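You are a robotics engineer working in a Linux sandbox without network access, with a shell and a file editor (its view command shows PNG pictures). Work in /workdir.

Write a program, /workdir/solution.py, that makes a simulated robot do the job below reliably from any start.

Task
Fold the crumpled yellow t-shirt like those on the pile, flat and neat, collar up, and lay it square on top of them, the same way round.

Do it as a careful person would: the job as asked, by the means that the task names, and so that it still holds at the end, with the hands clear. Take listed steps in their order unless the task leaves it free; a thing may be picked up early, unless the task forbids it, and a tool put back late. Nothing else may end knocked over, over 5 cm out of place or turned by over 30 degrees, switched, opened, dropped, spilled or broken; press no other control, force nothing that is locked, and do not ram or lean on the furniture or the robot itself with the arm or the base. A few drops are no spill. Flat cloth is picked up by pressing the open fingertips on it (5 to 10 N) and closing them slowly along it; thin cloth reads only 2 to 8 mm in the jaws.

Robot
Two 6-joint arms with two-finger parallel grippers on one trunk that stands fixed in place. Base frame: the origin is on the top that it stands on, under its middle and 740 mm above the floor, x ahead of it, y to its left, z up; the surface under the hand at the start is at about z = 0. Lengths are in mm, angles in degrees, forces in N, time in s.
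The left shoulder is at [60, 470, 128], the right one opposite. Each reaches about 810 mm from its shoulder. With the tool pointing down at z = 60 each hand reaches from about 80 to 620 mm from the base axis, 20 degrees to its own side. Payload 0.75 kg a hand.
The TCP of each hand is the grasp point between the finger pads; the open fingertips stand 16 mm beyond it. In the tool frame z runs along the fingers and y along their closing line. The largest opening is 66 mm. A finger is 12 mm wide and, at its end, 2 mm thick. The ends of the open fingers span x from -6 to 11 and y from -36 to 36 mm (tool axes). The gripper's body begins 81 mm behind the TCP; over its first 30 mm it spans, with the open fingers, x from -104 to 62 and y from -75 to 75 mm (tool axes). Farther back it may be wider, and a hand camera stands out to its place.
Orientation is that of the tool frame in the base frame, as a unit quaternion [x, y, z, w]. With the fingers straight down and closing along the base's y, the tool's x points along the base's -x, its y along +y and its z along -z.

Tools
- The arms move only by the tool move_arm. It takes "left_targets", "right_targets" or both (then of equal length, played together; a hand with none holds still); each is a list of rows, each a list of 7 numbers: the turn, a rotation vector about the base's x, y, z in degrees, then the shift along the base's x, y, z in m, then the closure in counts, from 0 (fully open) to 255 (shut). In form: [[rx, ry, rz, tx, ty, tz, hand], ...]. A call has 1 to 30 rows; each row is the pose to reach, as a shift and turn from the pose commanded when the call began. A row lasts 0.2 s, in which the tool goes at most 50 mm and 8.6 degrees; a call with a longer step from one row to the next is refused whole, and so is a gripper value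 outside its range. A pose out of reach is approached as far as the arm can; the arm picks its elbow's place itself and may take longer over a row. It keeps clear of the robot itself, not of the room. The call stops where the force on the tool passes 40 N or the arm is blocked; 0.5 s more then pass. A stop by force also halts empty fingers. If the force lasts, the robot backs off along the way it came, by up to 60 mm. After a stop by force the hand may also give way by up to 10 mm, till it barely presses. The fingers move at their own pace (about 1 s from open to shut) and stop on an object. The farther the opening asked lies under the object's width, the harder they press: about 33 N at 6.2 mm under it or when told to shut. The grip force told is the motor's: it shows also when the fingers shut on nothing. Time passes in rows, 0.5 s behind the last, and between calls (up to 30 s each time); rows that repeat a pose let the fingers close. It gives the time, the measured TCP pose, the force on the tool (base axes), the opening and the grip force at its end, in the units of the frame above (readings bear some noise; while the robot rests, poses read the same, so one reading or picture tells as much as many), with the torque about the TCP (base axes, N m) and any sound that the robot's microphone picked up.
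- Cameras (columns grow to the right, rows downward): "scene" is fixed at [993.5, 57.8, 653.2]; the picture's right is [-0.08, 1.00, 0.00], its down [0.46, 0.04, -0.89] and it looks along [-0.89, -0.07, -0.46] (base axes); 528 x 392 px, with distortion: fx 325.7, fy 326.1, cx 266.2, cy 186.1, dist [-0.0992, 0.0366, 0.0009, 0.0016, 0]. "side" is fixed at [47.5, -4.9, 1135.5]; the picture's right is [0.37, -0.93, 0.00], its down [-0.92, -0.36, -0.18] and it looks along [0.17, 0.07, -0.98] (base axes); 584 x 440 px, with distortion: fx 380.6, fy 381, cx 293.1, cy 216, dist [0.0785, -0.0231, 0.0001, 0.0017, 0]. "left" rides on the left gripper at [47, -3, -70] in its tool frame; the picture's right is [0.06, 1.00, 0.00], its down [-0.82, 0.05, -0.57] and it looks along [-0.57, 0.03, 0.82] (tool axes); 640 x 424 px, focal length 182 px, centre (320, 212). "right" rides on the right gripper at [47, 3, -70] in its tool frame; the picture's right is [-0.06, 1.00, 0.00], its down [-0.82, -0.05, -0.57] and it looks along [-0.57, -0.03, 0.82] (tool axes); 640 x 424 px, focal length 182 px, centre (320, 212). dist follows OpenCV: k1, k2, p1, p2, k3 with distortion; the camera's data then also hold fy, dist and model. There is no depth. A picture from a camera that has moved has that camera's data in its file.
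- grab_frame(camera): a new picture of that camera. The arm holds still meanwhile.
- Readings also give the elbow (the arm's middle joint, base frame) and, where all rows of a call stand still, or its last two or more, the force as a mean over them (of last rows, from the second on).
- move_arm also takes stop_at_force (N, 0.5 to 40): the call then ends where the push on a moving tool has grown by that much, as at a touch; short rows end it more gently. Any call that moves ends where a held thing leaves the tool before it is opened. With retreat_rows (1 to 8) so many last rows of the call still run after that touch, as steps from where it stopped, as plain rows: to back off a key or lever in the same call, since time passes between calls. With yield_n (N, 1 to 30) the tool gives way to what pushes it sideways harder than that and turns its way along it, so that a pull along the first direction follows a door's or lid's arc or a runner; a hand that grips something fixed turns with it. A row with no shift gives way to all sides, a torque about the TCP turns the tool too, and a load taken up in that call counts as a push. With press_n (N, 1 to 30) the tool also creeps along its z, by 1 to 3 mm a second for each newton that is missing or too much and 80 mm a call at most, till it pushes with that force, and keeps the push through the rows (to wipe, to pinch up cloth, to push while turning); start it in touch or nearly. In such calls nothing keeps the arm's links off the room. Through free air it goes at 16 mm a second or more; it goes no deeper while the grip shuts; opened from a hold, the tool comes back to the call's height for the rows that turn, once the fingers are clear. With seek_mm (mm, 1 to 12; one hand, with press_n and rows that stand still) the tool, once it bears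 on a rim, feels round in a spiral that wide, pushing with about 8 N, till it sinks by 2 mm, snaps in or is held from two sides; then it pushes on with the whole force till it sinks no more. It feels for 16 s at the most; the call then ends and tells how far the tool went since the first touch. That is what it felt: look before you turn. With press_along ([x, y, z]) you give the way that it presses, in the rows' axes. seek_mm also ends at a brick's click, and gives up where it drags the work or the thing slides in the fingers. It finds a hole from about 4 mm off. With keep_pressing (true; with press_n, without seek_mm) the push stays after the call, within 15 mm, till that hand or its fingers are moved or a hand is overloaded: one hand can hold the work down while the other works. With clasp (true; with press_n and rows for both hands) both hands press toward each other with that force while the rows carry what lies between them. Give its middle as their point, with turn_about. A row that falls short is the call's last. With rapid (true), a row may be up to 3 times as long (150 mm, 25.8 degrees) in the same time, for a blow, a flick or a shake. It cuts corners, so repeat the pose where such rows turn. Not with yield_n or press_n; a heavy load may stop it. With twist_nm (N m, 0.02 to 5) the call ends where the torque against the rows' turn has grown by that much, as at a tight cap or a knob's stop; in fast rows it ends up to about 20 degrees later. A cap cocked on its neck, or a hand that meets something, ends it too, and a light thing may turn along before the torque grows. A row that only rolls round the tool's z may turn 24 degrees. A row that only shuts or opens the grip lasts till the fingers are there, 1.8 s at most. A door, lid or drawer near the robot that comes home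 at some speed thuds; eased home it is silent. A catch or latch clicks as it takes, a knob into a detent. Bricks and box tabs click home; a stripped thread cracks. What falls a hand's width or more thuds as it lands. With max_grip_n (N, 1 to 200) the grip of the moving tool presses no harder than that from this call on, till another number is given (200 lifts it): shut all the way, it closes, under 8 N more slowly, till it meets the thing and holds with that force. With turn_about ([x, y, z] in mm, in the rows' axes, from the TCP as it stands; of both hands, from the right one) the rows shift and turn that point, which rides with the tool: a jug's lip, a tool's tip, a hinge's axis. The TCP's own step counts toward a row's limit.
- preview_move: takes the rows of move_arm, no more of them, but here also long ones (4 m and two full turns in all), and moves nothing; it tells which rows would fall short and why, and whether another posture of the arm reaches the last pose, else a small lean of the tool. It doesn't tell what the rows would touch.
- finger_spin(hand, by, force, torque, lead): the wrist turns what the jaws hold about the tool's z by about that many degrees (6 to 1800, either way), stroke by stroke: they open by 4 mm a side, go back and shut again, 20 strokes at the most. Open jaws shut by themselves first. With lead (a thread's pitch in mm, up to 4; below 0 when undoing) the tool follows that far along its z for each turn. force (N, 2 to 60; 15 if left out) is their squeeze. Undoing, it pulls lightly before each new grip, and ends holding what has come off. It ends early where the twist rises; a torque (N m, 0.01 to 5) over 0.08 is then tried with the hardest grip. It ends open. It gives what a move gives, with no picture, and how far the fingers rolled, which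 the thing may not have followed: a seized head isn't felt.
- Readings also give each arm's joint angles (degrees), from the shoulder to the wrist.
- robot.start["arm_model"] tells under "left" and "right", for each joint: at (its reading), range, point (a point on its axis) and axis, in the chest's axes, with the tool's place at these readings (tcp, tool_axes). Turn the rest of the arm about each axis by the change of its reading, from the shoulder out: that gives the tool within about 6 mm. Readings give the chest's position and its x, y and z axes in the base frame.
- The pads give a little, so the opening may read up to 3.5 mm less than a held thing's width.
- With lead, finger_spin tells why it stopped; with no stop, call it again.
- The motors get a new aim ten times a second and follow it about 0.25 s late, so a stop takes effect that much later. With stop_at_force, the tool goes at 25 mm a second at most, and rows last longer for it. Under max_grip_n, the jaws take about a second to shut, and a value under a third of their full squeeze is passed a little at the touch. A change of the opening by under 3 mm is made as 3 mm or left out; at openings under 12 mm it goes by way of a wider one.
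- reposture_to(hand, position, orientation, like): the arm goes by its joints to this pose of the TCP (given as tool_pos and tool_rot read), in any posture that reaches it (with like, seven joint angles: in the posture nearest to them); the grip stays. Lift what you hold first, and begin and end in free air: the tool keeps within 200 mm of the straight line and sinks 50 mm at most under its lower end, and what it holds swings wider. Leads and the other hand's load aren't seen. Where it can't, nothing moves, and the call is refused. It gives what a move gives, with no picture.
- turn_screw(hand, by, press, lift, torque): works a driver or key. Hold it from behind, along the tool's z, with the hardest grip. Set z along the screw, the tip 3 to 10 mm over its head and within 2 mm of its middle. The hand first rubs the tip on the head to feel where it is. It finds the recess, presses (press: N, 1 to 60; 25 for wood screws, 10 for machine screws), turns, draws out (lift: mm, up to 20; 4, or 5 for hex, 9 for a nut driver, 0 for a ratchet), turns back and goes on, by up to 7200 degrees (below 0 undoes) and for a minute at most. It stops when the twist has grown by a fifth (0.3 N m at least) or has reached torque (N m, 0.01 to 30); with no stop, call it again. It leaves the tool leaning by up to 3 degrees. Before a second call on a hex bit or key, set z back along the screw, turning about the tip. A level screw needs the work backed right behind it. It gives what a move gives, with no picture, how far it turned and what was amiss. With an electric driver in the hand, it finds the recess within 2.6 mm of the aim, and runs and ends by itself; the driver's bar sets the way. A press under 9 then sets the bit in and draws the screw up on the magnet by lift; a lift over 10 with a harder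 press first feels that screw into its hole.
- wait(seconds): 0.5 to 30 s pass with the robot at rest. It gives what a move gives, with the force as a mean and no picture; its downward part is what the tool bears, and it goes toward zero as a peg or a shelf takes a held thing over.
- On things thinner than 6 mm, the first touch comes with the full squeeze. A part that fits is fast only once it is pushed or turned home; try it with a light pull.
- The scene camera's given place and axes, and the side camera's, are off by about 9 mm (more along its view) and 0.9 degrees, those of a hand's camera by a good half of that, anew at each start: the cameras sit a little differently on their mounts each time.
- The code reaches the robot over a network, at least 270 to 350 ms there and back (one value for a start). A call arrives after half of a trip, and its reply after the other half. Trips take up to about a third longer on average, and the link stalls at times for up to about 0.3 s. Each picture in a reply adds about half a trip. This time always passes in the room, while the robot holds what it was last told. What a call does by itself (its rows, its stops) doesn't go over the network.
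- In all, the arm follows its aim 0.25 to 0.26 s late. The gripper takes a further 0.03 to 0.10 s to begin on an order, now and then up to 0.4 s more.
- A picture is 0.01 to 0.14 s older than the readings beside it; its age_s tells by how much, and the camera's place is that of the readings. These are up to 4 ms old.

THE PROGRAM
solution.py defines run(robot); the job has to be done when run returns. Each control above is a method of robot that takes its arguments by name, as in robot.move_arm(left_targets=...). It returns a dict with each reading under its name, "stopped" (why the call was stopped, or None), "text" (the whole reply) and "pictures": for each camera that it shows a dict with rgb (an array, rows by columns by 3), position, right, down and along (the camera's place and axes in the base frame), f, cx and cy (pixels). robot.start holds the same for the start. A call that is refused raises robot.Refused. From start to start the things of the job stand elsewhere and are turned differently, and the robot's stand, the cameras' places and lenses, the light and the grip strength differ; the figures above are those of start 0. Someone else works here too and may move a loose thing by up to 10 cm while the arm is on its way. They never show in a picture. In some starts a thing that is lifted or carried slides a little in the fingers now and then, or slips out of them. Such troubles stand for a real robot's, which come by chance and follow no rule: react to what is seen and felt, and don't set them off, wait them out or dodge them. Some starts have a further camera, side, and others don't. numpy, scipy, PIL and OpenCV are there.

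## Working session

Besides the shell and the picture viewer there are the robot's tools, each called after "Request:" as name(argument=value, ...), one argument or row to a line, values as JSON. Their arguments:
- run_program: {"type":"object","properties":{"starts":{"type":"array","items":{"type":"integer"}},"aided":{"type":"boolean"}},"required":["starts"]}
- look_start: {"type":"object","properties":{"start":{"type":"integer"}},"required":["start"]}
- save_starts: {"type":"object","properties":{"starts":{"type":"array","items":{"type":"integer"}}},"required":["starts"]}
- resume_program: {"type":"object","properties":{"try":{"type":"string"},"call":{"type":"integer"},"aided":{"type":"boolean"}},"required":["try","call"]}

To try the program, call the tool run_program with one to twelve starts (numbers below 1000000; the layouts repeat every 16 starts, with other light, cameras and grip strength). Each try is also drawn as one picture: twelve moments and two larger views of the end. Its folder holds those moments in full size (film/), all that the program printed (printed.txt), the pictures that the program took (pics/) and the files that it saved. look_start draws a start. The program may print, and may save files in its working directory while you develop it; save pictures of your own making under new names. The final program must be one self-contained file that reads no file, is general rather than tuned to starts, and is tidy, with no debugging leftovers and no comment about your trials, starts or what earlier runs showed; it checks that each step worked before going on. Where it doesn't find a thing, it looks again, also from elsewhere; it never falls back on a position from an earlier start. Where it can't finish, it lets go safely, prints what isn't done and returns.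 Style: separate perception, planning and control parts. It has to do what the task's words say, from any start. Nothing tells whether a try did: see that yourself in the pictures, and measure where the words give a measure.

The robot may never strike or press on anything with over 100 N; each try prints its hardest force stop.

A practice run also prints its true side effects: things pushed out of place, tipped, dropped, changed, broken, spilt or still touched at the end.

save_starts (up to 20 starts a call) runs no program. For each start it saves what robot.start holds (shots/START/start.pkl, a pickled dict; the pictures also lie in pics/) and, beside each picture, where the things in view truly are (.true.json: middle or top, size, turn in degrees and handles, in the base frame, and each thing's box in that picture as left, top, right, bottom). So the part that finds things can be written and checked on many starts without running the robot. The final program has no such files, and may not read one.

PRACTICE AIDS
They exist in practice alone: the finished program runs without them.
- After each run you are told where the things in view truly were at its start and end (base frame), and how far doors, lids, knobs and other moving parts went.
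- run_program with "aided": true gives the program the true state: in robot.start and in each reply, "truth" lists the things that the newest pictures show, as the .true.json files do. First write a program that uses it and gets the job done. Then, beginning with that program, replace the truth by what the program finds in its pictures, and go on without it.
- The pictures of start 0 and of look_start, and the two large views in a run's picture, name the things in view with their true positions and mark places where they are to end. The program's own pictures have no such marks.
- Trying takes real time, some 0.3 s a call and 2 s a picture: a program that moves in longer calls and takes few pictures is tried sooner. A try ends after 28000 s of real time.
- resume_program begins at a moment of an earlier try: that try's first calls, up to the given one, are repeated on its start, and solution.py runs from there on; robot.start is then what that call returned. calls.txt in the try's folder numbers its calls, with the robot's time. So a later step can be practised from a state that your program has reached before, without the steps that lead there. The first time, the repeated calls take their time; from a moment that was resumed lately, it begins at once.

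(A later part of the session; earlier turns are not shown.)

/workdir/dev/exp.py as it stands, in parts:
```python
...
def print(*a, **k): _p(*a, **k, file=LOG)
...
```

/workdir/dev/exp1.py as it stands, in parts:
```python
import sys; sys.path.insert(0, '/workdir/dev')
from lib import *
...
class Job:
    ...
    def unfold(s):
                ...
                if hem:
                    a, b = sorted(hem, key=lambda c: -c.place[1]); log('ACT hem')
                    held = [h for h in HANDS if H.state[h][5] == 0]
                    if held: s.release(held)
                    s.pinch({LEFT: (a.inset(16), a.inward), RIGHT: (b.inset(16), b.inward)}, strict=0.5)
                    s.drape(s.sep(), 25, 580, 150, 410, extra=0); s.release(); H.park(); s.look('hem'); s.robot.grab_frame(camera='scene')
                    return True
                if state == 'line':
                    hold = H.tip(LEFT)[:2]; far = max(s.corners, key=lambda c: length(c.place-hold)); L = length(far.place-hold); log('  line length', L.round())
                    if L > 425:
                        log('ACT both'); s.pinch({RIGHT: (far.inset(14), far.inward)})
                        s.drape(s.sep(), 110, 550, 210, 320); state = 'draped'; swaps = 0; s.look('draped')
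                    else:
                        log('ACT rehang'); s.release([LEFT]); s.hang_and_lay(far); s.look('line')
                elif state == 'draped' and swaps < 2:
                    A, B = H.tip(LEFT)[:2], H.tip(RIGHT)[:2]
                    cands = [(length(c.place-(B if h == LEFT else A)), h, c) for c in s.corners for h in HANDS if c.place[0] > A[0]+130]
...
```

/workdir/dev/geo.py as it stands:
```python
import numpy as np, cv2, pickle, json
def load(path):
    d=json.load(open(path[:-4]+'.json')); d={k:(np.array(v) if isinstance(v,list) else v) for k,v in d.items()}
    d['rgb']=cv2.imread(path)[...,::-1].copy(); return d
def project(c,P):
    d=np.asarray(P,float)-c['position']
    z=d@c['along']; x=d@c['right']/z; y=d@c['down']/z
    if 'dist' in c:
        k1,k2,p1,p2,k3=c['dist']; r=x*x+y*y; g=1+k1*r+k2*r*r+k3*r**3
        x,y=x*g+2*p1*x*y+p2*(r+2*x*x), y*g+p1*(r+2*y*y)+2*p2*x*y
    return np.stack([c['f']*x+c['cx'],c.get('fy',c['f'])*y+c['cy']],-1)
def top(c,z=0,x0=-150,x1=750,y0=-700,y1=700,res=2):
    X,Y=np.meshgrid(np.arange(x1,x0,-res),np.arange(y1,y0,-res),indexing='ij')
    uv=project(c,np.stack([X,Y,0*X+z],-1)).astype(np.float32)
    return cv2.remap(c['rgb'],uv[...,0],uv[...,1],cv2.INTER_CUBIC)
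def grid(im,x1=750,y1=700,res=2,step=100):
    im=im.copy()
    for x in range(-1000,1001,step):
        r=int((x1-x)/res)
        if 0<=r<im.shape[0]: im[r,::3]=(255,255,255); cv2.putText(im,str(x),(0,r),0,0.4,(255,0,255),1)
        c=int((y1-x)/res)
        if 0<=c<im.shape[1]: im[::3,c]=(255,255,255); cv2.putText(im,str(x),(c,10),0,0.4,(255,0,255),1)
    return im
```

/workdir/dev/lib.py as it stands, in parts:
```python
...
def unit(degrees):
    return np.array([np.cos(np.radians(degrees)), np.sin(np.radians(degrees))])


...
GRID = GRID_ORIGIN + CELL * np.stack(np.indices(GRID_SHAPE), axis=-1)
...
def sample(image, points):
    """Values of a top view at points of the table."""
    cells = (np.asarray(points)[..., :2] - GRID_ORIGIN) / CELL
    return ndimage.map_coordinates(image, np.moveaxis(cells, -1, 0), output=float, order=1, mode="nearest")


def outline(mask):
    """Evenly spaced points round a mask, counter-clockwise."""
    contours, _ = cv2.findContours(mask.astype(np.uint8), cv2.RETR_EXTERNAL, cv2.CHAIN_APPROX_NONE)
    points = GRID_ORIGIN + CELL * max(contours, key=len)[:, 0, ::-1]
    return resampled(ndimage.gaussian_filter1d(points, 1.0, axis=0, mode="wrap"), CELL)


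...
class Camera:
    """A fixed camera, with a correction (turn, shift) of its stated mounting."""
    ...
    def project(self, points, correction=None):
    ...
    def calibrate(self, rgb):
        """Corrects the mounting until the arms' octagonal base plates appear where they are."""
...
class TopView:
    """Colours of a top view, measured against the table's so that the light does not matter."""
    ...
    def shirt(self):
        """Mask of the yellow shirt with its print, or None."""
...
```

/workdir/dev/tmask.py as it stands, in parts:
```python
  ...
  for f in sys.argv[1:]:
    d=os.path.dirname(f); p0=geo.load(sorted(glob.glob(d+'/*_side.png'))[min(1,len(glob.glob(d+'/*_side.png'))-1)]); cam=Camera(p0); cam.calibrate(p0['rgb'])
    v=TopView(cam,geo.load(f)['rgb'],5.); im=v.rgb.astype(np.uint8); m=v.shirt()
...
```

```bash
cd /workdir; cat > dev/seq.py <<'E'
import sys, glob, cv2, numpy as np
# seq.py out run starts... : one row of annotated top views per start
out, run = sys.argv[1:3]; rows=[]; W=int(sys.argv[3]); cols=1600//W
for s in sys.argv[4:]:
    ims=[]
    for f in sorted(glob.glob(f'/workdir/runs/{run}_start{s}/v*.png') if run!='m' else glob.glob(f'/workdir/mock/m_start{s}/v*.png')):
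        if 'heap' in f: continue
        im=cv2.imread(f)[10:340,50:520]; im=cv2.resize(im,(W,W*33//47),interpolation=cv2.INTER_AREA); cv2.putText(im,s+' '+f.split('/')[-1][1:-4],(2,im.shape[0]-4),0,.4,(255,255,255),1); ims.append(im)
    ims+=[0*ims[0]]*(-len(ims)%cols)
    rows+=[np.hstack(ims[i:i+cols]) for i in range(0,len(ims),cols)]
cv2.imwrite(out,np.vstack(rows))
E
python3 dev/seq.py view/a.png 007 228 0 1 2 3 4 5; python3 dev/seq.py view/b.png 007 228 6 7 8 9 10 11;  for s in 0 1 2 3 4 5 6 7 8 9 10 11; do grep -h 'VARI\|ACT\|SETB\|END\|length\|FRAME\|STRIP\|PINCH' runs/007_start$s/log.txt | sed 's/PINCH \(.\)[a-z]* \[.*\] dev \([-0-9]*\).*held/\1(\2)/; s/  line length/L/; s/ACT //; s/\[[-0-9. ]*\]//g' | tr '\n' ';'; echo; done
```

```text
VARIANT 45 1 shake 0 tuck False shoulders False;hang  0.32;l(1) 2.8;L 391.0;rehang;l(-1) 2.8;L 433.0;both;r(-35) 2.2;apex right 474.0 ;r(1) 2.8;hem;SETBACK no grip;hang  0.24;l(0) 2.8;L 427.0;both;r(-22) 0.0;SETBACK empty;
VARIANT 34 1 shake 1 tuck False shoulders False;hang  0.32;l(0) 3.4;L 435.0;both;r(-2) 3.0;apex left 479.0 ;l(-3) 3.0;apex left 455.0 ;l(-1) 3.4;hang  0.19;l(1) 3.4;
VARIANT 56 1 shake 0 tuck False shoulders False;hang  0.3;l(2) 2.6;L 379.0;rehang;l(1) 3.6;L 468.0;both;r(1) 4.3;apex right 436.0 ;r(2) 4.8;apex left 354.0 ;l(-1) 1.9;hang  0.21;l(-33) 2.9;
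VARIANT 45 2 shake 1 tuck True shoulders False;hang  0.32;l(2) 3.6;L 359.0;rehang;l(-1) 3.2;L 458.0;both;r(-9) 3.2;apex right 416.0 ;r(2) 3.6;apex right 453.0 ;r(-1) 1.6;
VARIANT 34 2 shake 0 tuck False shoulders False;hang  0.31;l(-2) 3.0;L 403.0;rehang;l(3) 2.0;L 433.0;both;r(2) 5.0;apex left 398.0 ;l(-3) 3.0;hem;SETBACK no grip;hem;SETBACK no grip;hem;SETBACK no grip;hem;SETBACK no grip;hem;SETBACK no grip;
VARIANT 56 2 shake 1 tuck False shoulders True;hang  0.33;l(1) 3.3;L 426.0;both;r(0) 3.8;apex left 453.0 ;l(-2) 3.1;apex left 445.0 ;l(-2) 3.1;hang  0.18;l(-2) 5.2;
VARIANT 45 1 shake 0 tuck False shoulders False;hang  0.33;l(1) 1.8;L 457.0;both;r(-1) 3.0;apex right 493.0 ;r(0) 2.4;hem;l(-2) 3.0;r(44) 3.0;FRAME  W 318 L 398 axis 1 u -189.0 247.0;side 1;r(-47) 3.9;l(2) 1.8;side -1;l(-24) 3.0;r(2) 3.3;STRIP -70.62479965743343 101.496838917721 1.3441530852947667 374.1618651478568;l(0) 0.0;r(0) 0.0;END empty;
VARIANT 34 1 shake 1 tuck True shoulders False;hang  0.33;l(-2) 3.0;L 436.0;both;r(0) 4.0;apex right 484.0 ;r(-2) 3.6;hem;l(-1) 3.3;r(41) 3.0;FRAME  W 312 L 400 axis -2 u -204.0 205.0;tuck 1;r(19) 4.3;l(1) 3.0;tuck -1;l(0) 3.6;r(0) 4.0;STRIP -91.12478171135447 79.96595093670592 10.246504940499701 400.37559045797576;l(2) 5.3;r(-1) 0.3;END empty;
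VARIANT 56 1 shake 0 tuck False shoulders False;hang  0.33;l(-1) 2.7;L 466.0;both;r(3) 4.6;hem;l(1) 5.3;r(3) 6.5;FRAME  W 259 L 393 axis -60 u -154.0 185.0;side 1;r(-60) 0.0;l(0) 1.9;END empty;
VARIANT 45 2 shake 1 tuck False shoulders False;hang  0.32;l(-2) 3.1;L 470.0;both;r(0) 2.4;hem;l(-1) 4.5;r(-1) 4.2;
VARIANT 34 2 shake 0 tuck False shoulders False;hang  0.34;l(-2) 2.6;L 419.0;rehang;l(0) 1.4;L 470.0;both;r(-13) 2.6;apex left 453.0 ;l(2) 2.6;hem;SETBACK no grip;hem;l(-2) 2.2;r(54) 3.0;FRAME  W 313 L 408 axis -3 u -241.0 244.0;side 1;r(49) 4.3;l(0) 2.2;side -1;l(-24) 1.9;r(0) 2.9;STRIP -77.7057384125848 81.33312887697731 -26.036178570417903 385.3065287362403;l(-2) 0.0;r(0) 0.0;END empty;
VARIANT 56 2 shake 1 tuck True shoulders False;hang  0.33;l(0) 3.5;L 436.0;both;r(1) 3.2;apex right 475.0 ;r(40) 3.0;hem;l(-3) 4.3;r(19) 3.8;FRAME  W 312 L 416 axis 2 u -244.0 197.0;tuck 1;r(21) 3.2;l(0) 3.8;tuck -1;l(1) 4.3;r(2) 3.0;STRIP -92.40759281743141 86.00714158894262 -6.626185989660368 414.44974310221033;l(-2) 3.0;r(1) 3.8;r(1) 5.7;
```

View /workdir/view/a.png

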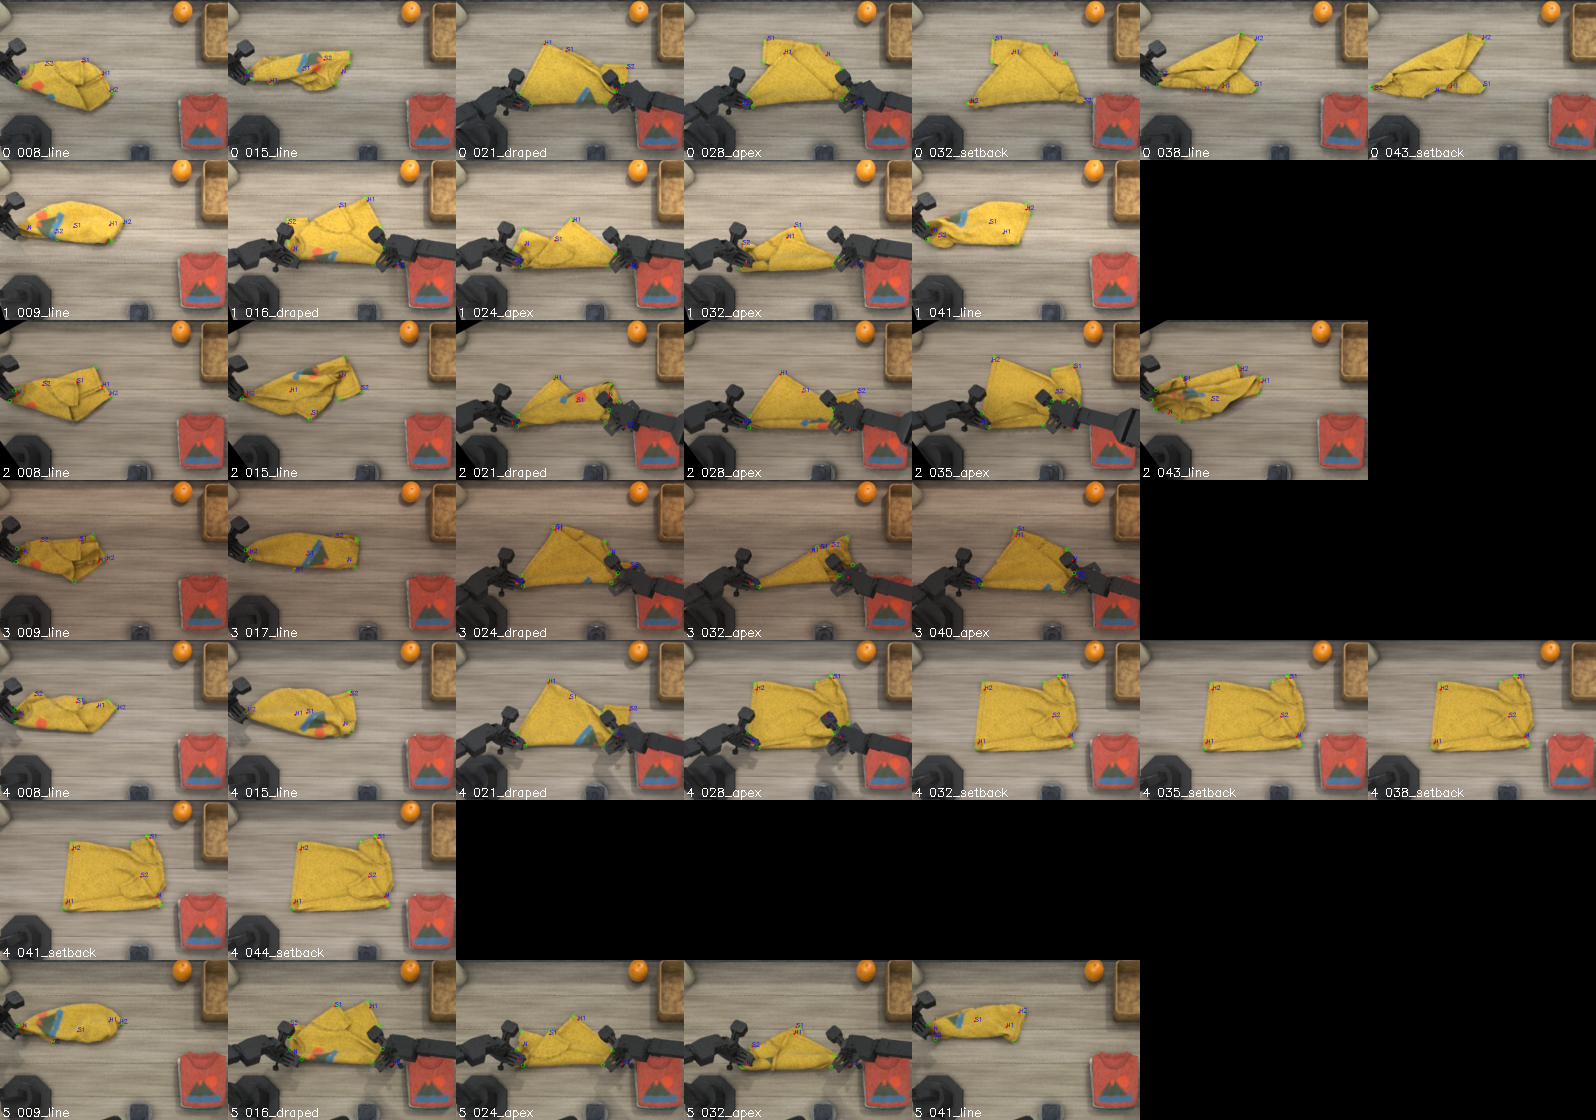

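View /workdir/view/b.png

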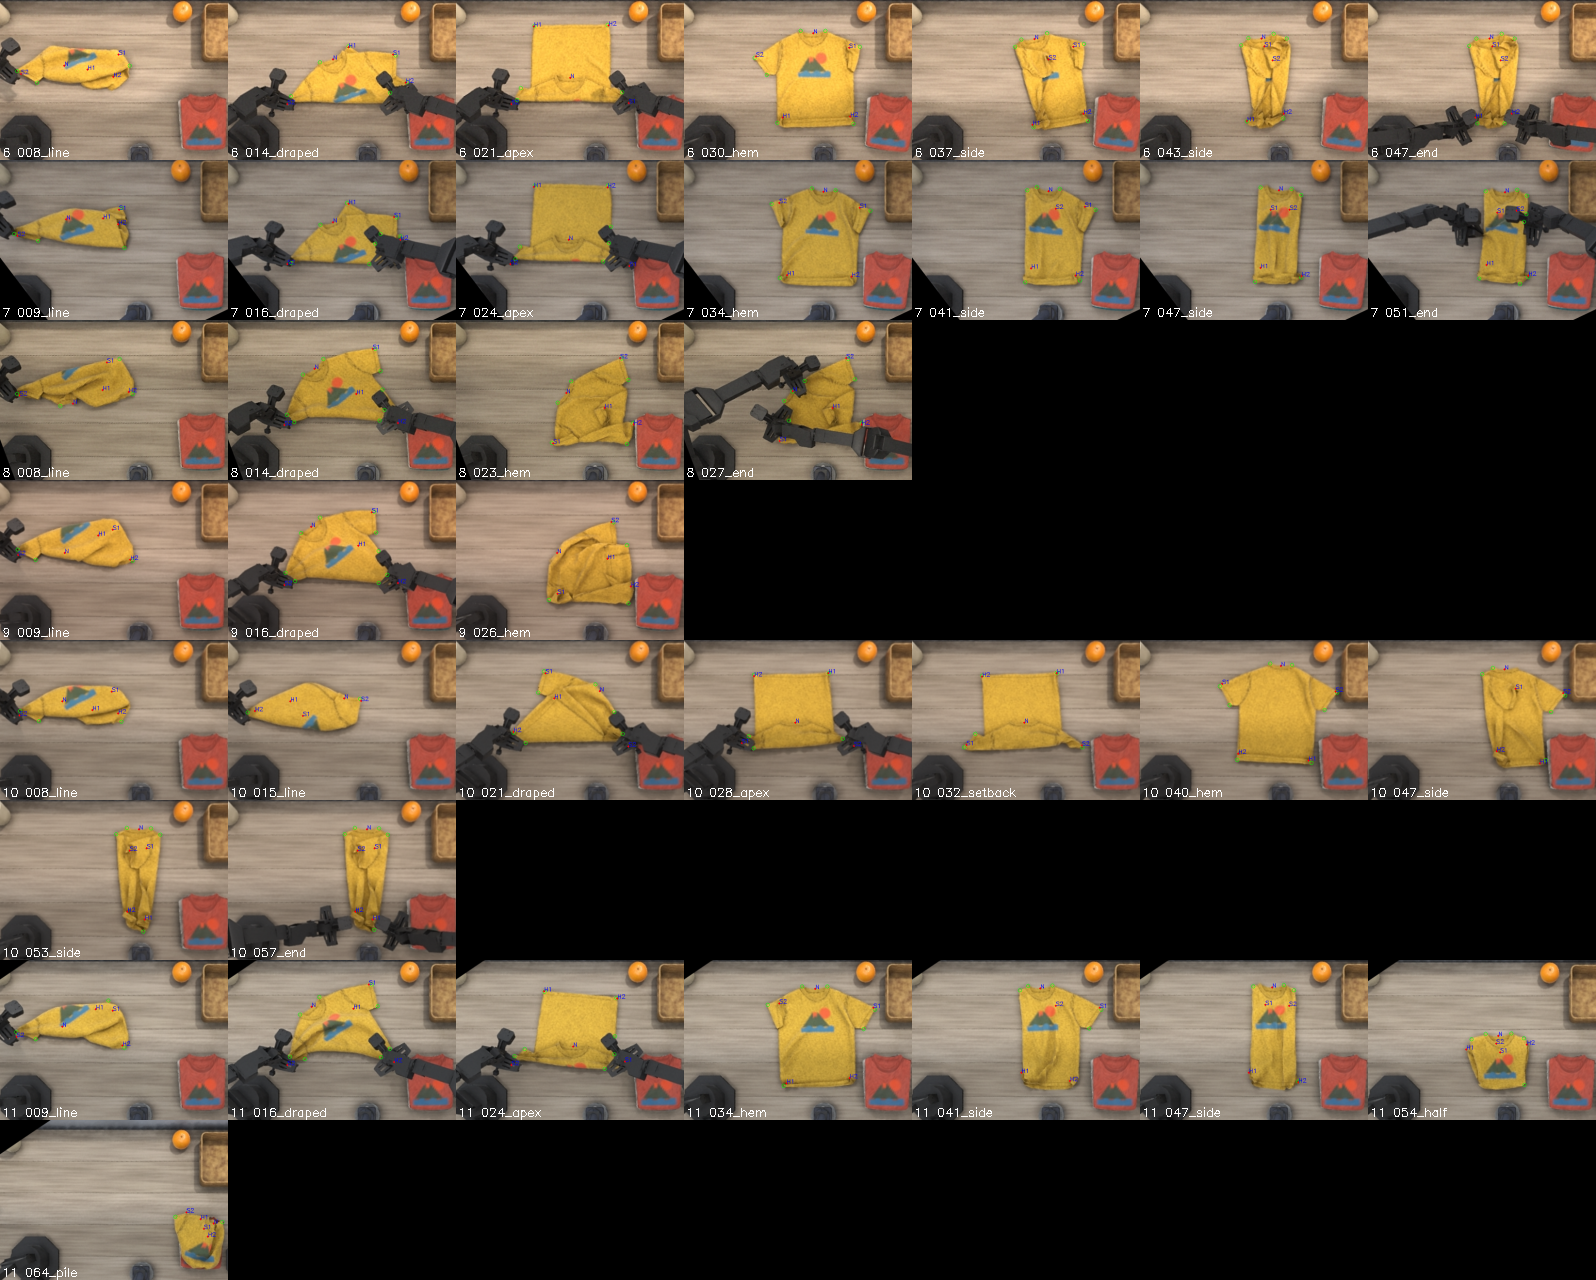

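```bash
cd /workdir; cat > dev/zoom.py <<'E'
import sys, glob, os; sys.path.insert(0,'/workdir/dev')
import geo
from lib import *
# zoom.py out cols x0,x1,y0,y1,res,z  run:start:call ...
out, cols = sys.argv[1], int(sys.argv[2]); x0,x1,y0,y1,res,z = map(float, sys.argv[3].split(',')); ims=[]
for a in sys.argv[4:]:
    r,s,c = a.split(':'); d=glob.glob(f'/workdir/runs/{r}_start{s}*/pics')[0]; fs=sorted(glob.glob(d+'/*_side.png'))
    p0=geo.load(fs[1]); cam=Camera(p0); cam.calibrate(p0['rgb']); p=geo.load(fs[int(c)] if c[0] in '-+' else f'{d}/{int(c):03d}_side.png')
    X,Y=np.meshgrid(np.arange(x1,x0,-res),np.arange(y1,y0,-res),indexing='ij'); uv=cam.project(np.dstack([X,Y,0*X+z])).astype(np.float32)
    im=cv2.remap(p['rgb'],uv[...,0],uv[...,1],cv2.INTER_CUBIC)
    for g in range(-600,700,50):
        if x0<g<x1: im[int((x1-g)/res),::6]=255; cv2.putText(im,str(g),(0,int((x1-g)/res)),0,.3,(0,0,0))
        if y0<g<y1: im[::6,int((y1-g)/res)]=255; cv2.putText(im,str(g),(int((y1-g)/res),8),0,.3,(0,0,0))
    cv2.putText(im,a,(30,im.shape[0]-4),0,.45,(255,255,255)); ims.append(im)
ims+=[0*ims[0]]*(-len(ims)%cols)
cv2.imwrite(out,np.vstack([np.hstack(ims[i:i+cols]) for i in range(0,len(ims),cols)])[...,::-1])
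E
ls runs/007_start11/pics | grep side.png | tr '\n' ' '; ls runs/007_start10/pics | grep side.png | tr '\n' ' '; ls runs/007_start6/pics | grep side.png | tr '\n' ' '; python3 dev/zoom.py view/a.png 3 60,600,-240,300,1.02,4 007:6:-4 007:11:-5 007:10:-4 007:10:-2 007:11:-3 007:11:-2; cat runs/007_start11/log.txt | cut -c1-170 | tail -n 62
```

```text
000_side.png 002_side.png 012_side.png 021_side.png 032_side.png 046_side.png 055_side.png 063_side.png 072_side.png 084_side.png 000_side.png 002_side.png 011_side.png 021_side.png 028_side.png 037_side.png 042_side.png 053_side.png 062_side.png 070_side.png 074_side.png 000_side.png 002_side.png 010_side.png 018_side.png 027_side.png 039_side.png 048_side.png 056_side.png 061_side.png   #21 t=55.0 real=22 cpu=0.1 | l [543. 336. 395.] F[ 1. -2.  3.] w3.2 | r [ 542. -125.  394.] F[-8. -5. -8.] w3.0 
  #23 t=59.8 real=46 cpu=0.1 | l [212. 342.  33.] F[ 3. -5. -2.] w3.2 | r [ 212. -122.   29.] F[4. 9. 0.] w3.0 
  #24 pic [[509, 216, 2], [480, -86, 5], [220, -117, 6], [207, 350, 15]] [283.0, 96.0, 6.0] 0.69 33.0
LOOK apex area 961
  hem 0.99 [483. -83.] [509. 215.] 298.0
ACT hem
  #25 t=62.7 real=37 cpu=0.1 | l [209. 345.  87.] F[ 2.  0. -4.] w40.2 | r [ 210. -127.   82.] F[ 0.  1. -3.] w40.2 
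  #26 t=65.7 real=7 cpu=0.2 | l [494. 207.  46.] F[ 1. -1.  2.] w54.3 | r [475. -73.  40.] F[-4. -6.  0.] w57.0 
  #27 t=73.5 real=62 cpu=0.1 | l [489. 207.  33.] F[ 2. -2. -3.] w4.3 | r [468. -70.  33.] F[-1.  2. -2.] w3.8 
PINCH left [496. 205.] dev -3 tilt 0 width 56 rows 2 held 4.3
PINCH right [471. -71.] dev 19 tilt 0 width 56 rows 2 held 3.8
  #28 t=76.8 real=26 cpu=0.1 | l [576. 163. 464.] F[11. -6.  7.] w4.1 | r [ 580. -114.  457.] F[ 2.  2. -1.] w3.5 
  stretch 277.3235345912834 lag [  8. -10. -22.] [ 12.   9. -28.]
  #29 t=78.9 real=13 cpu=0.1 | l [564. 167. 485.] F[-2. -1.  2.] w4.1 | r [ 572. -120.  478.] F[-10.  -5.  -7.] w3.5 
  #31 t=84.1 real=39 cpu=0.1 | l [151. 163.  30.] F[  2. -10.  -1.] w4.3 | r [ 152. -112.   30.] F[ 1.  9. -0.] w3.5 
  #32 t=87.0 real=24 cpu=0.0 | l [150. 167.  83.] F[-0. -1. -4.] w40.5 | r [ 150. -115.   83.] F[ 0.  1. -5.] w39.4 
  #33 t=89.7 real=9 cpu=0.0 | l [300. 541. 236.] F[-3. -1. -3.] w65.9 | r [ 299. -541.  234.] F[-4.  2. -3.] w65.9 
  #34 pic [[129, 156, 29], [152, -104, 23], [442, -202, 4], [460, 185, 20]] [520.0, 39.0, 2.0] 0.89 33.0
LOOK hem area 1344
FRAME [117.  25.] W 312 L 416 axis 2 u -244.0 197.0
ACT tuck 1
  #36 t=94.6 real=5 cpu=0.4 | l [495. 128.  47.] F[ 1. -1.  3.] w38.9 | r [130. 110.  47.] F[ -0. -12.  -0.] w39.4 
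  #37 t=102.5 real=63 cpu=0.1 | l [493. 127.  23.] F[-8.  5. -1.] w3.8 | r [132. 111.  23.] F[1. 5. 2.] w3.2 
PINCH right [130. 114.] dev 21 tilt 0 width 40 rows 2 held 3.2
PINCH left [496. 126.] dev 0 tilt 0 width 40 rows 2 held 3.8
  #38 t=107.6 real=35 cpu=0.3 | l [493. 126.  21.] F[ 8. -7.  7.] w3.8 | r [130. 113.  25.] F[ -1. -11.   2.] w3.2 
  #39 t=109.5 real=11 cpu=0.0 | l [494. 137.  61.] F[ 2. -1. -3.] w40.0 | r [129. 113.  64.] F[ 0. 15. -0.] w40.2 
  #40 t=112.6 real=8 cpu=0.0 | l [305. 542. 235.] F[5. 1. 2.] w65.9 | r [ 300. -538.  238.] F[-3.  1. -3.] w65.9 
  #41 pic [[173, 128, 12], [140, -72, 18], [442, -196, 5], [451, -13, 2]] [522.0, 50.0, 2.0] 0.7 31.0
LOOK side area 1055
ACT tuck -1
  #42 t=116.8 real=4 cpu=0.3 | l [138. -62.  44.] F[-0.  2.  3.] w40.0 | r [497. -50.  50.] F[1. 1. 4.] w38.9 
  #43 t=120.5 real=26 cpu=0.0 | l [137. -60.  22.] F[ 0. -4.  2.] w4.3 | r [494. -51.  21.] F[ 9. 11.  0.] w3.0 
PINCH left [136. -62.] dev 1 tilt 0 width 40 rows 2 held 4.3
PINCH right [498. -50.] dev 2 tilt 0 width 40 rows 2 held 3.0
  #44 t=125.6 real=41 cpu=0.3 | l [139. -62.  23.] F[-0. 10.  3.] w4.3 | r [497. -54.  26.] F[-7. -8.  2.] w3.0 
  #45 t=128.0 real=20 cpu=0.0 | l [138. -61.  63.] F[ 1. -2. -5.] w40.2 | r [496. -56.  68.] F[11.  9. -2.] w40.2 
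  #46 t=130.9 real=3 cpu=0.0 | l [298. 537. 234.] F[-2. -0. -3.] w65.9 | r [ 307. -540.  237.] F[ 5. -1.  2.] w65.6 
  #47 pic [[175, 130, 12], [135, -74, 3], [453, 63, 15], [449, -36, 1]] [525.0, 34.0, 2.0] 0.51 29.0
LOOK side area 770
STRIP -92.40759281743141 86.00714158894262 -6.626185989660368 414.44974310221033
  #49 t=134.7 real=3 cpu=0.3 | l [316. 114.  54.] F[ 1. -1.  3.] w40.5 | r [322. -56.  54.] F[1. 1. 3.] w39.4 
  #50 t=138.8 real=26 cpu=0.1 | l [312. 117.  44.] F[ 1. -1. -5.] w3.0 | r [320. -59.  43.] F[-1.  1. -4.] w3.8 
PINCH left [318. 107.] dev -2 tilt 30 width 40 rows 2 held 3.0
PINCH right [323. -49.] dev 1 tilt 30 width 40 rows 2 held 3.8
  #51 t=142.3 real=25 cpu=0.1 | l [127. 108.  35.] F[1. 0. 3.] w3.0 | r [136. -63.  39.] F[-0.  0.  3.] w3.5 
  #52 t=144.2 real=11 cpu=0.0 | l [126. 112.  84.] F[-0. -1. -4.] w40.2 | r [134. -68.  86.] F[ 0.  0. -4.] w39.7 
  #53 t=147.0 real=3 cpu=0.0 | l [300. 540. 235.] F[-2. -1. -4.] w65.9 | r [ 299. -539.  236.] F[-4.  1. -3.] w65.9 
  #54 pic [[270, 173, 4], [289, -76, 7], [258, 34, 16], [295, 50, 3]] [325.0, 42.0, 2.0] 0.34 40.0
LOOK half area 485
PACKET [[-105.   -6.]
 [ 127.  210.]]
  #56 t=150.9 real=3 cpu=0.2 | r [124.  22.  53.] F[0. 1. 2.] w65.9 
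  #57 t=158.7 real=54 cpu=0.0 | r [127.  19.  38.] F[ 1.  1. -3.] w5.7 
PINCH right [125.  22.] dev 1 tilt 0 width 66 rows 2 held 5.7
  #58 t=162.6 real=25 cpu=0.0 | r [ 259. -247.  325.] F[2. 4. 4.] w5.7 
  #60 t=165.5 real=15 cpu=0.0 | r [  39. -250.   96.] F[1. 1. 3.] w5.7 
  #61 t=167.6 real=12 cpu=0.0 | r [  39. -252.  147.] F[-0.  1. -4.] w54.5 
  #62 t=170.0 real=3 cpu=0.0 | r [ 249. -400.  237.] F[-3. -2. -2.] w54.5 
  #63 t=171.9 real=1 cpu=0.0 | l [301. 541. 237.] F[-0. -0.  0.] w65.9 | r [ 298. -541.  237.] F[-4.  2. -2.] w65.6 
  #64 pic [[230, -248, 64], [157, -277, 64], [191, -261, 95], [259, -190, 37]] [212.0, -302.0, 75.0] 0.26 115.0
LOOK pile area 369
```

View /workdir/view/a.png

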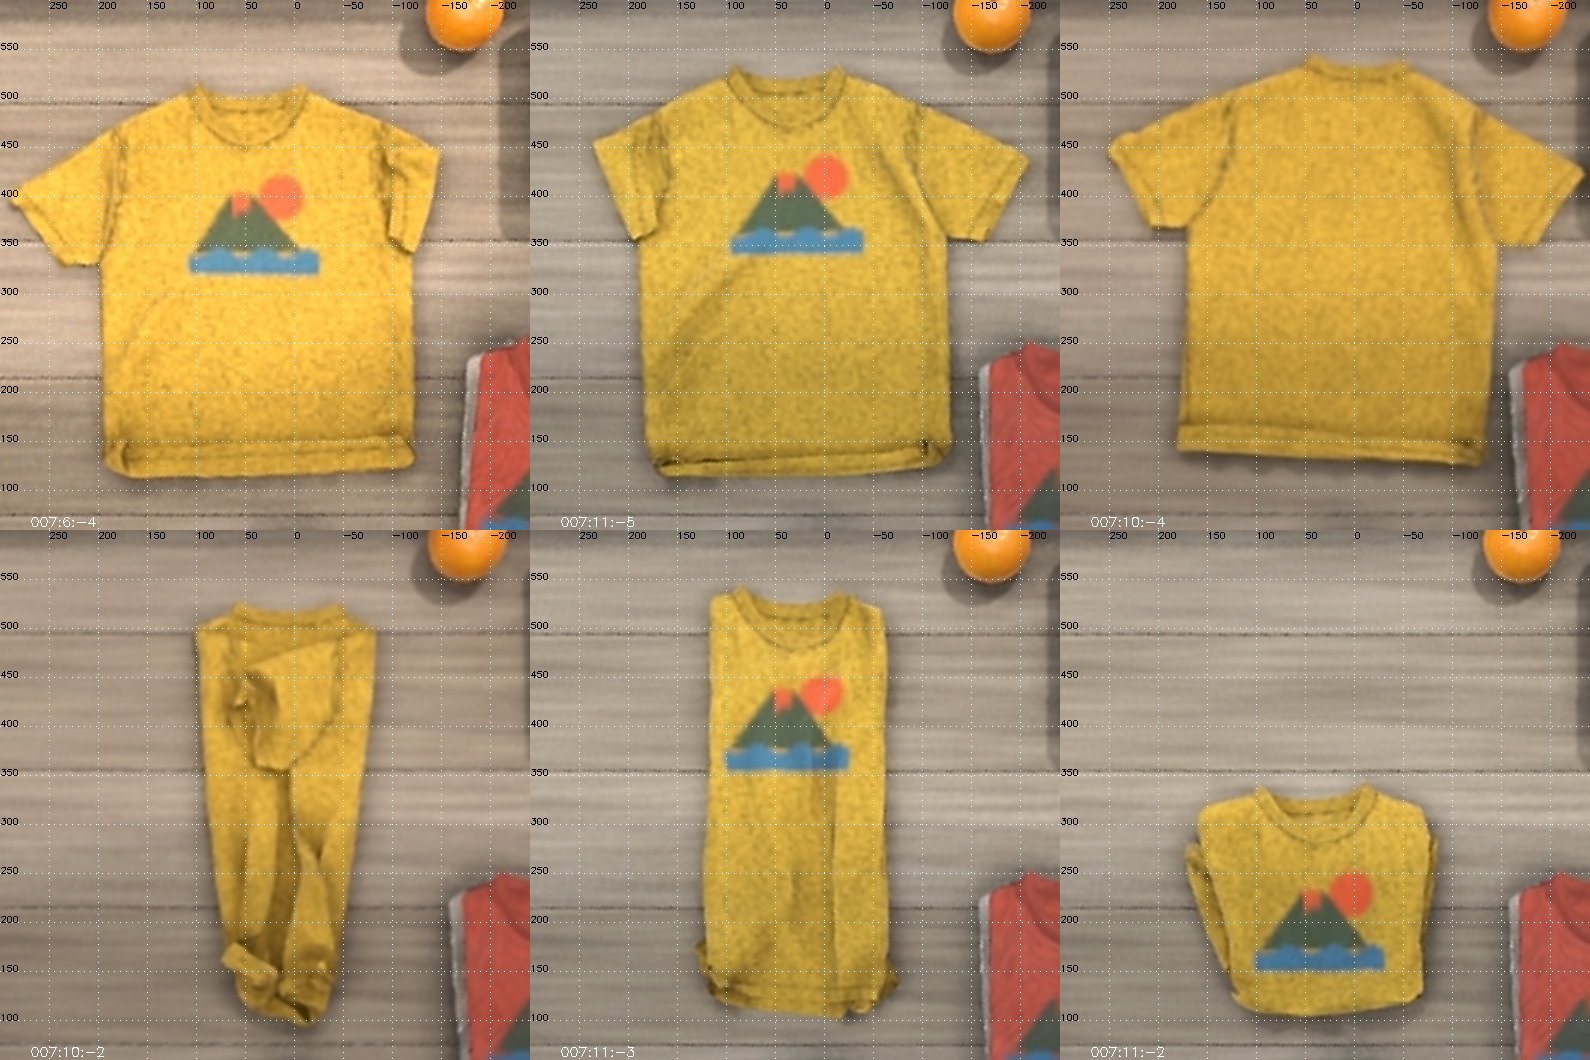

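```bash
cd /workdir; cat > dev/sc.py <<'E'
import sys, glob; sys.path.insert(0,'/workdir/dev')
import geo, cv2, numpy as np
# sc.py out cols size  run:start:index:x,y,z,halfwidth
out, cols, S = sys.argv[1], int(sys.argv[2]), int(sys.argv[3]); ims=[]
for a in sys.argv[4:]:
    r,s,c,q=a.split(':'); q=np.array(list(map(float,q.split(',')))); f=sorted(glob.glob(f'/workdir/runs/{r}_start{s}/pics/*_scene.png'))[int(c)]; p=geo.load(f)
    u=geo.project(p,q[:3]); h=q[3]*p['f']/((q[:3]-p['position'])@p['along']); k=S/2/h
    im=cv2.warpAffine(p['rgb'],np.array([[k,0,S/2-k*u[0]],[0,k,S*3/8-k*u[1]]]),(S,S*3//4),flags=cv2.INTER_CUBIC); cv2.putText(im,f'{s} {f[-13:-10]} {p["position"].round()}',(2,12),0,.4,(255,255,255)); ims.append(im)
ims+=[0*ims[0]]*(-len(ims)%cols)
cv2.imwrite(out,np.vstack([np.hstack(ims[i:i+cols]) for i in range(0,len(ims),cols)])[...,::-1])
E
python3 dev/sc.py view/a.png 4 400 007:10:-3:570,25,250,330 007:10:-2:330,25,0,300 007:10:-1:330,25,0,260 007:6:-2:330,25,0,300 007:6:-1:330,25,0,260 007:7:-2:330,25,0,300 007:7:-1:330,25,0,260 007:11:-5:330,25,0,300 007:11:-4:330,25,0,260 007:11:-3:230,25,0,200 007:11:-2:250,-250,200,250 007:11:-1:135,-250,60,200; grep -h -B1 PINCH runs/007_start{0,1,2,3}/log.txt | grep -B1 PINCH | grep '#' | cut -c1-120 | head -8;  for s in 0 1 2 3 4 5; do grep -h -B2 PINCH runs/007_start$s/log.txt | grep '#' | sed 's/.* t=\([0-9.]*\).*/\1/' | paste - - | awk '{printf "%.1f ", $2-$1}'; echo; done; grep -h stretch runs/007_start{6,7,10,11}/log.txt
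```

```text
  #4 t=12.9 real=155 cpu=0.0 | l [262.  90.  38.] F[ 0.  2. -3.] w2.8 
  #11 t=29.5 real=23 cpu=0.0 | l [251. 133.  39.] F[-0.  0. -4.] w2.8 
  #17 t=44.5 real=24 cpu=0.0 | r [413.  79.  25.] F[ 1.  1. -4.] w2.2 
  #24 t=60.1 real=26 cpu=0.0 | r [ 351. -118.   36.] F[-0.  1. -4.] w2.8 
  #34 t=82.5 real=11 cpu=0.0 | l [ 222. -120.   34.] F[  3. -12.  -2.] w2.8 
  #40 t=97.0 real=26 cpu=0.0 | r [458.  97.  19.] F[ 1.  1. -5.] w0.0 
  #4 t=9.2 real=48 cpu=0.0 | l [293.  89.  35.] F[ 0. -0. -5.] w3.4 
  #11 t=31.7 real=101 cpu=0.0 | r [380.  72.  31.] F[ 8. 11. -2.] w3.0 
7.4 3.0 2.6 2.8 2.6 2.6 
2.6 7.1 3.2 7.4 7.4 
6.8 6.8 6.9 3.3 2.8 2.7 
7.8 8.0 3.1 8.1 3.0 
2.9 3.2 7.7 8.0 
3.5 8.5 4.0 8.1 8.5 
  stretch 449.0619296619662 lag [  5.  -5. -15.] [  6.   6. -23.]
  stretch 482.70000496787645 lag [  5.  -2. -15.] [  7.   4. -20.]
  stretch 283.12860465193154 lag [  7. -10. -25.] [  8.  10. -23.]
  stretch 434.5012341552783 lag [  6.  -4. -12.] [  6.   6. -20.]
  stretch 475.3933537736312 lag [  5.  -4. -13.] [  7.   5. -18.]
  stretch 281.36000943600834 lag [  9.  -7. -17.] [ 10.   8. -25.]
  stretch 464.15896359612424 lag [  6.  -3. -15.] [  7.   8. -14.]
  stretch 444.1174814892972 lag [  4.   1. -14.] [  6.   6. -27.]
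  stretch 284.99708865874794 lag [ 10.  -2. -19.] [ 13.   8. -23.]
  stretch 434.2679115046491 lag [  5.  -4. -15.] [  7.   5. -21.]
  stretch 465.14978354524334 lag [  5.  -7. -17.] [  4.   9. -22.]
  stretch 277.3235345912834 lag [  8. -10. -22.] [ 12.   9. -28.]
```

View /workdir/view/a.png

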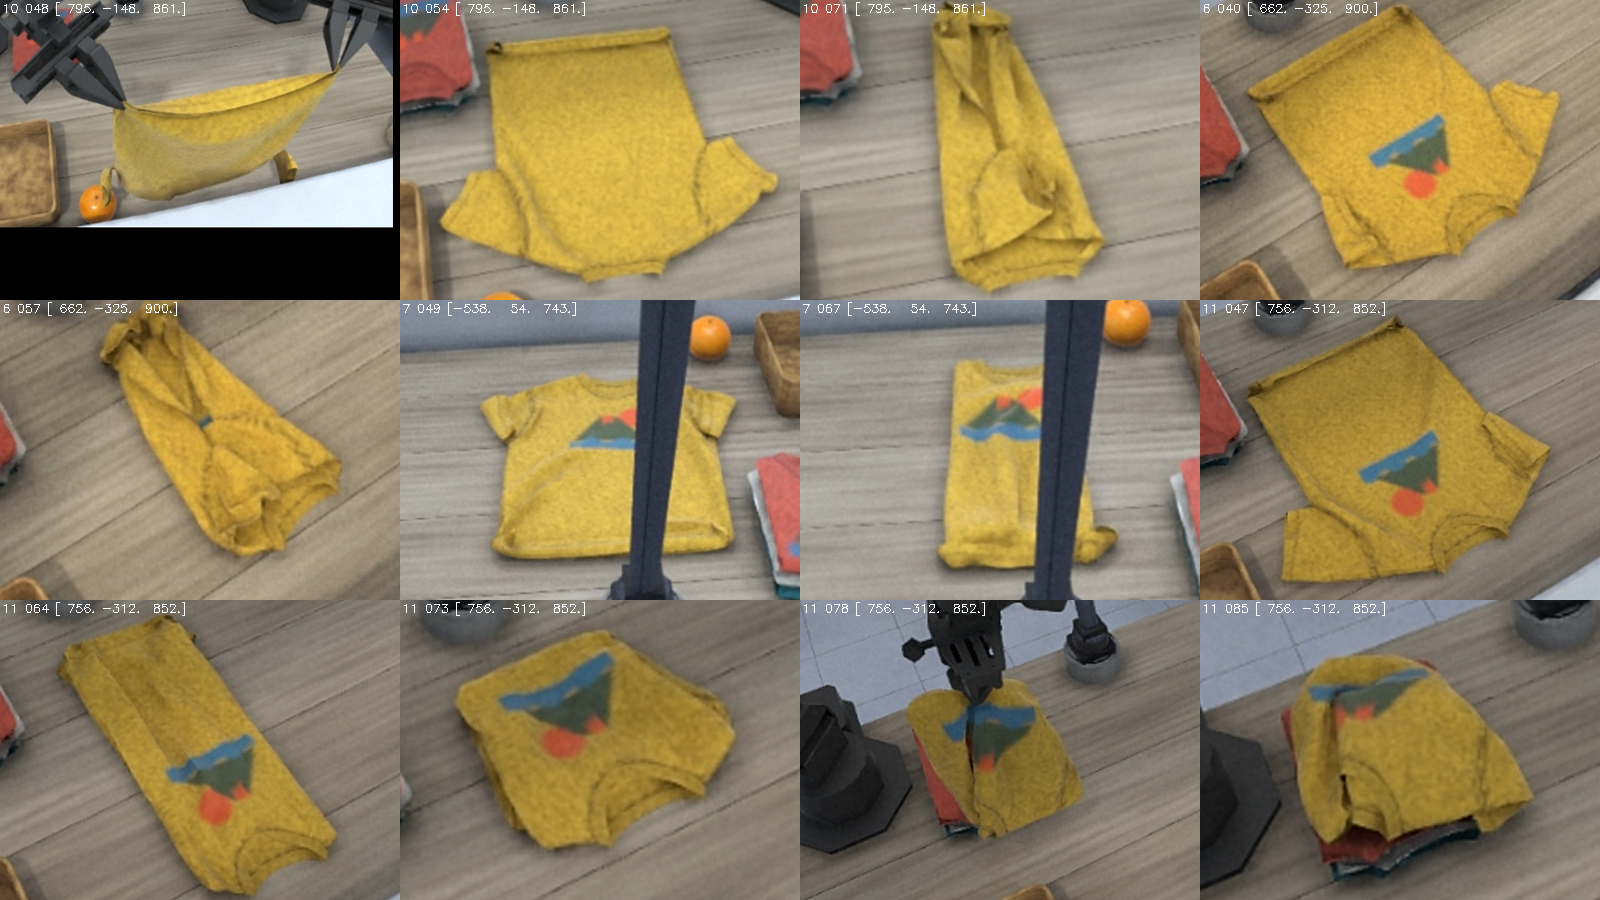

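```bash
cd /workdir; python3 dev/zoom.py view/a.png 3 130,600,-180,400,1.1,4 007:11:32 007:10:42 007:9:-2 007:4:-1 007:0:28 007:6:18; ls runs/007_start0/pics runs/007_start9/pics | grep side.png | tr '\n' ' '; cat runs/007_start11/calls.txt | sed -n 20,27p; python3 - <<'E'
import sys; sys.path.insert(0,'/workdir/dev')
import geo
from lib import *
d='runs/007_start10/pics/'; p=geo.load(d+'002_side.png'); cam=Camera(p); cam.calibrate(p['rgb']); m=TopView(cam,geo.load(d+'053_side.png')['rgb'],4.).shirt()
o=outline(m); P=GRID[m]
best=min(((np.abs(sample(m.astype(float),P[::7]-2*np.outer((P[::7]-(340,y))@unit(a+90),unit(a+90)))-1).mean(),a,y) for a in np.arange(-6,2,.5) for y in np.arange(10,30,1.)))
_,a,y=best; print(best); uv=np.c_[(o-(340,y))@unit(a+90),(o-(340,y))@unit(a)]
print(cv2.approxPolyDP(uv.astype(np.float32),2.5,True)[:,0].round().tolist())
E
```

```text
000_side.png 002_side.png 011_side.png 020_side.png 027_side.png 036_side.png 041_side.png 050_side.png 057_side.png 000_side.png 002_side.png 013_side.png 022_side.png 036_side.png 20 52.9 s move_arm
21 55.0 s move_arm
22 55.4 s grab_frame
23 59.8 s move_arm
24 60.2 s grab_frame
25 62.7 s move_arm
26 65.7 s move_arm
27 73.5 s move_arm
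(np.float64(0.012091315933030969), np.float64(-3.0), np.float64(13.0))
[[-154.0, -200.0], [-159.0, -117.0], [-157.0, 10.0], [-163.0, 18.0], [-193.0, 20.0], [-199.0, 25.0], [-217.0, 58.0], [-241.0, 88.0], [-238.0, 102.0], [-52.0, 198.0], [9.0, 192.0], [37.0, 200.0], [61.0, 186.0], [162.0, 144.0], [210.0, 116.0], [229.0, 110.0], [238.0, 103.0], [241.0, 90.0], [227.0, 71.0], [200.0, 22.0], [193.0, 18.0], [165.0, 17.0], [158.0, 10.0], [153.0, -113.0], [157.0, -189.0], [153.0, -205.0], [92.0, -209.0], [-115.0, -208.0], [-148.0, -204.0]]Traceback (most recent call last):
  File "/workdir/dev/zoom.py", line 8, in <module>
    p0=geo.load(fs[1]); cam=Camera(p0); cam.calibrate(p0['rgb']); p=geo.load(fs[int(c)] if c[0] in '-+' else f'{d}/{int(c):03d}_side.png')
                                                                    ~~~~~~~~^^^^^^^^^^^^^^^^^^^^^^^^^^^^^^^^^^^^^^^^^^^^^^^^^^^^^^^^^^^^^^
  File "/workdir/dev/geo.py", line 3, in load
    d=json.load(open(path[:-4]+'.json')); d={k:(np.array(v) if isinstance(v,list) else v) for k,v in d.items()}
                ~~~~^^^^^^^^^^^^^^^^^^^
FileNotFoundError: [Errno 2] No such file or directory: '/workdir/runs/007_start0/pics/028_side.json'
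```

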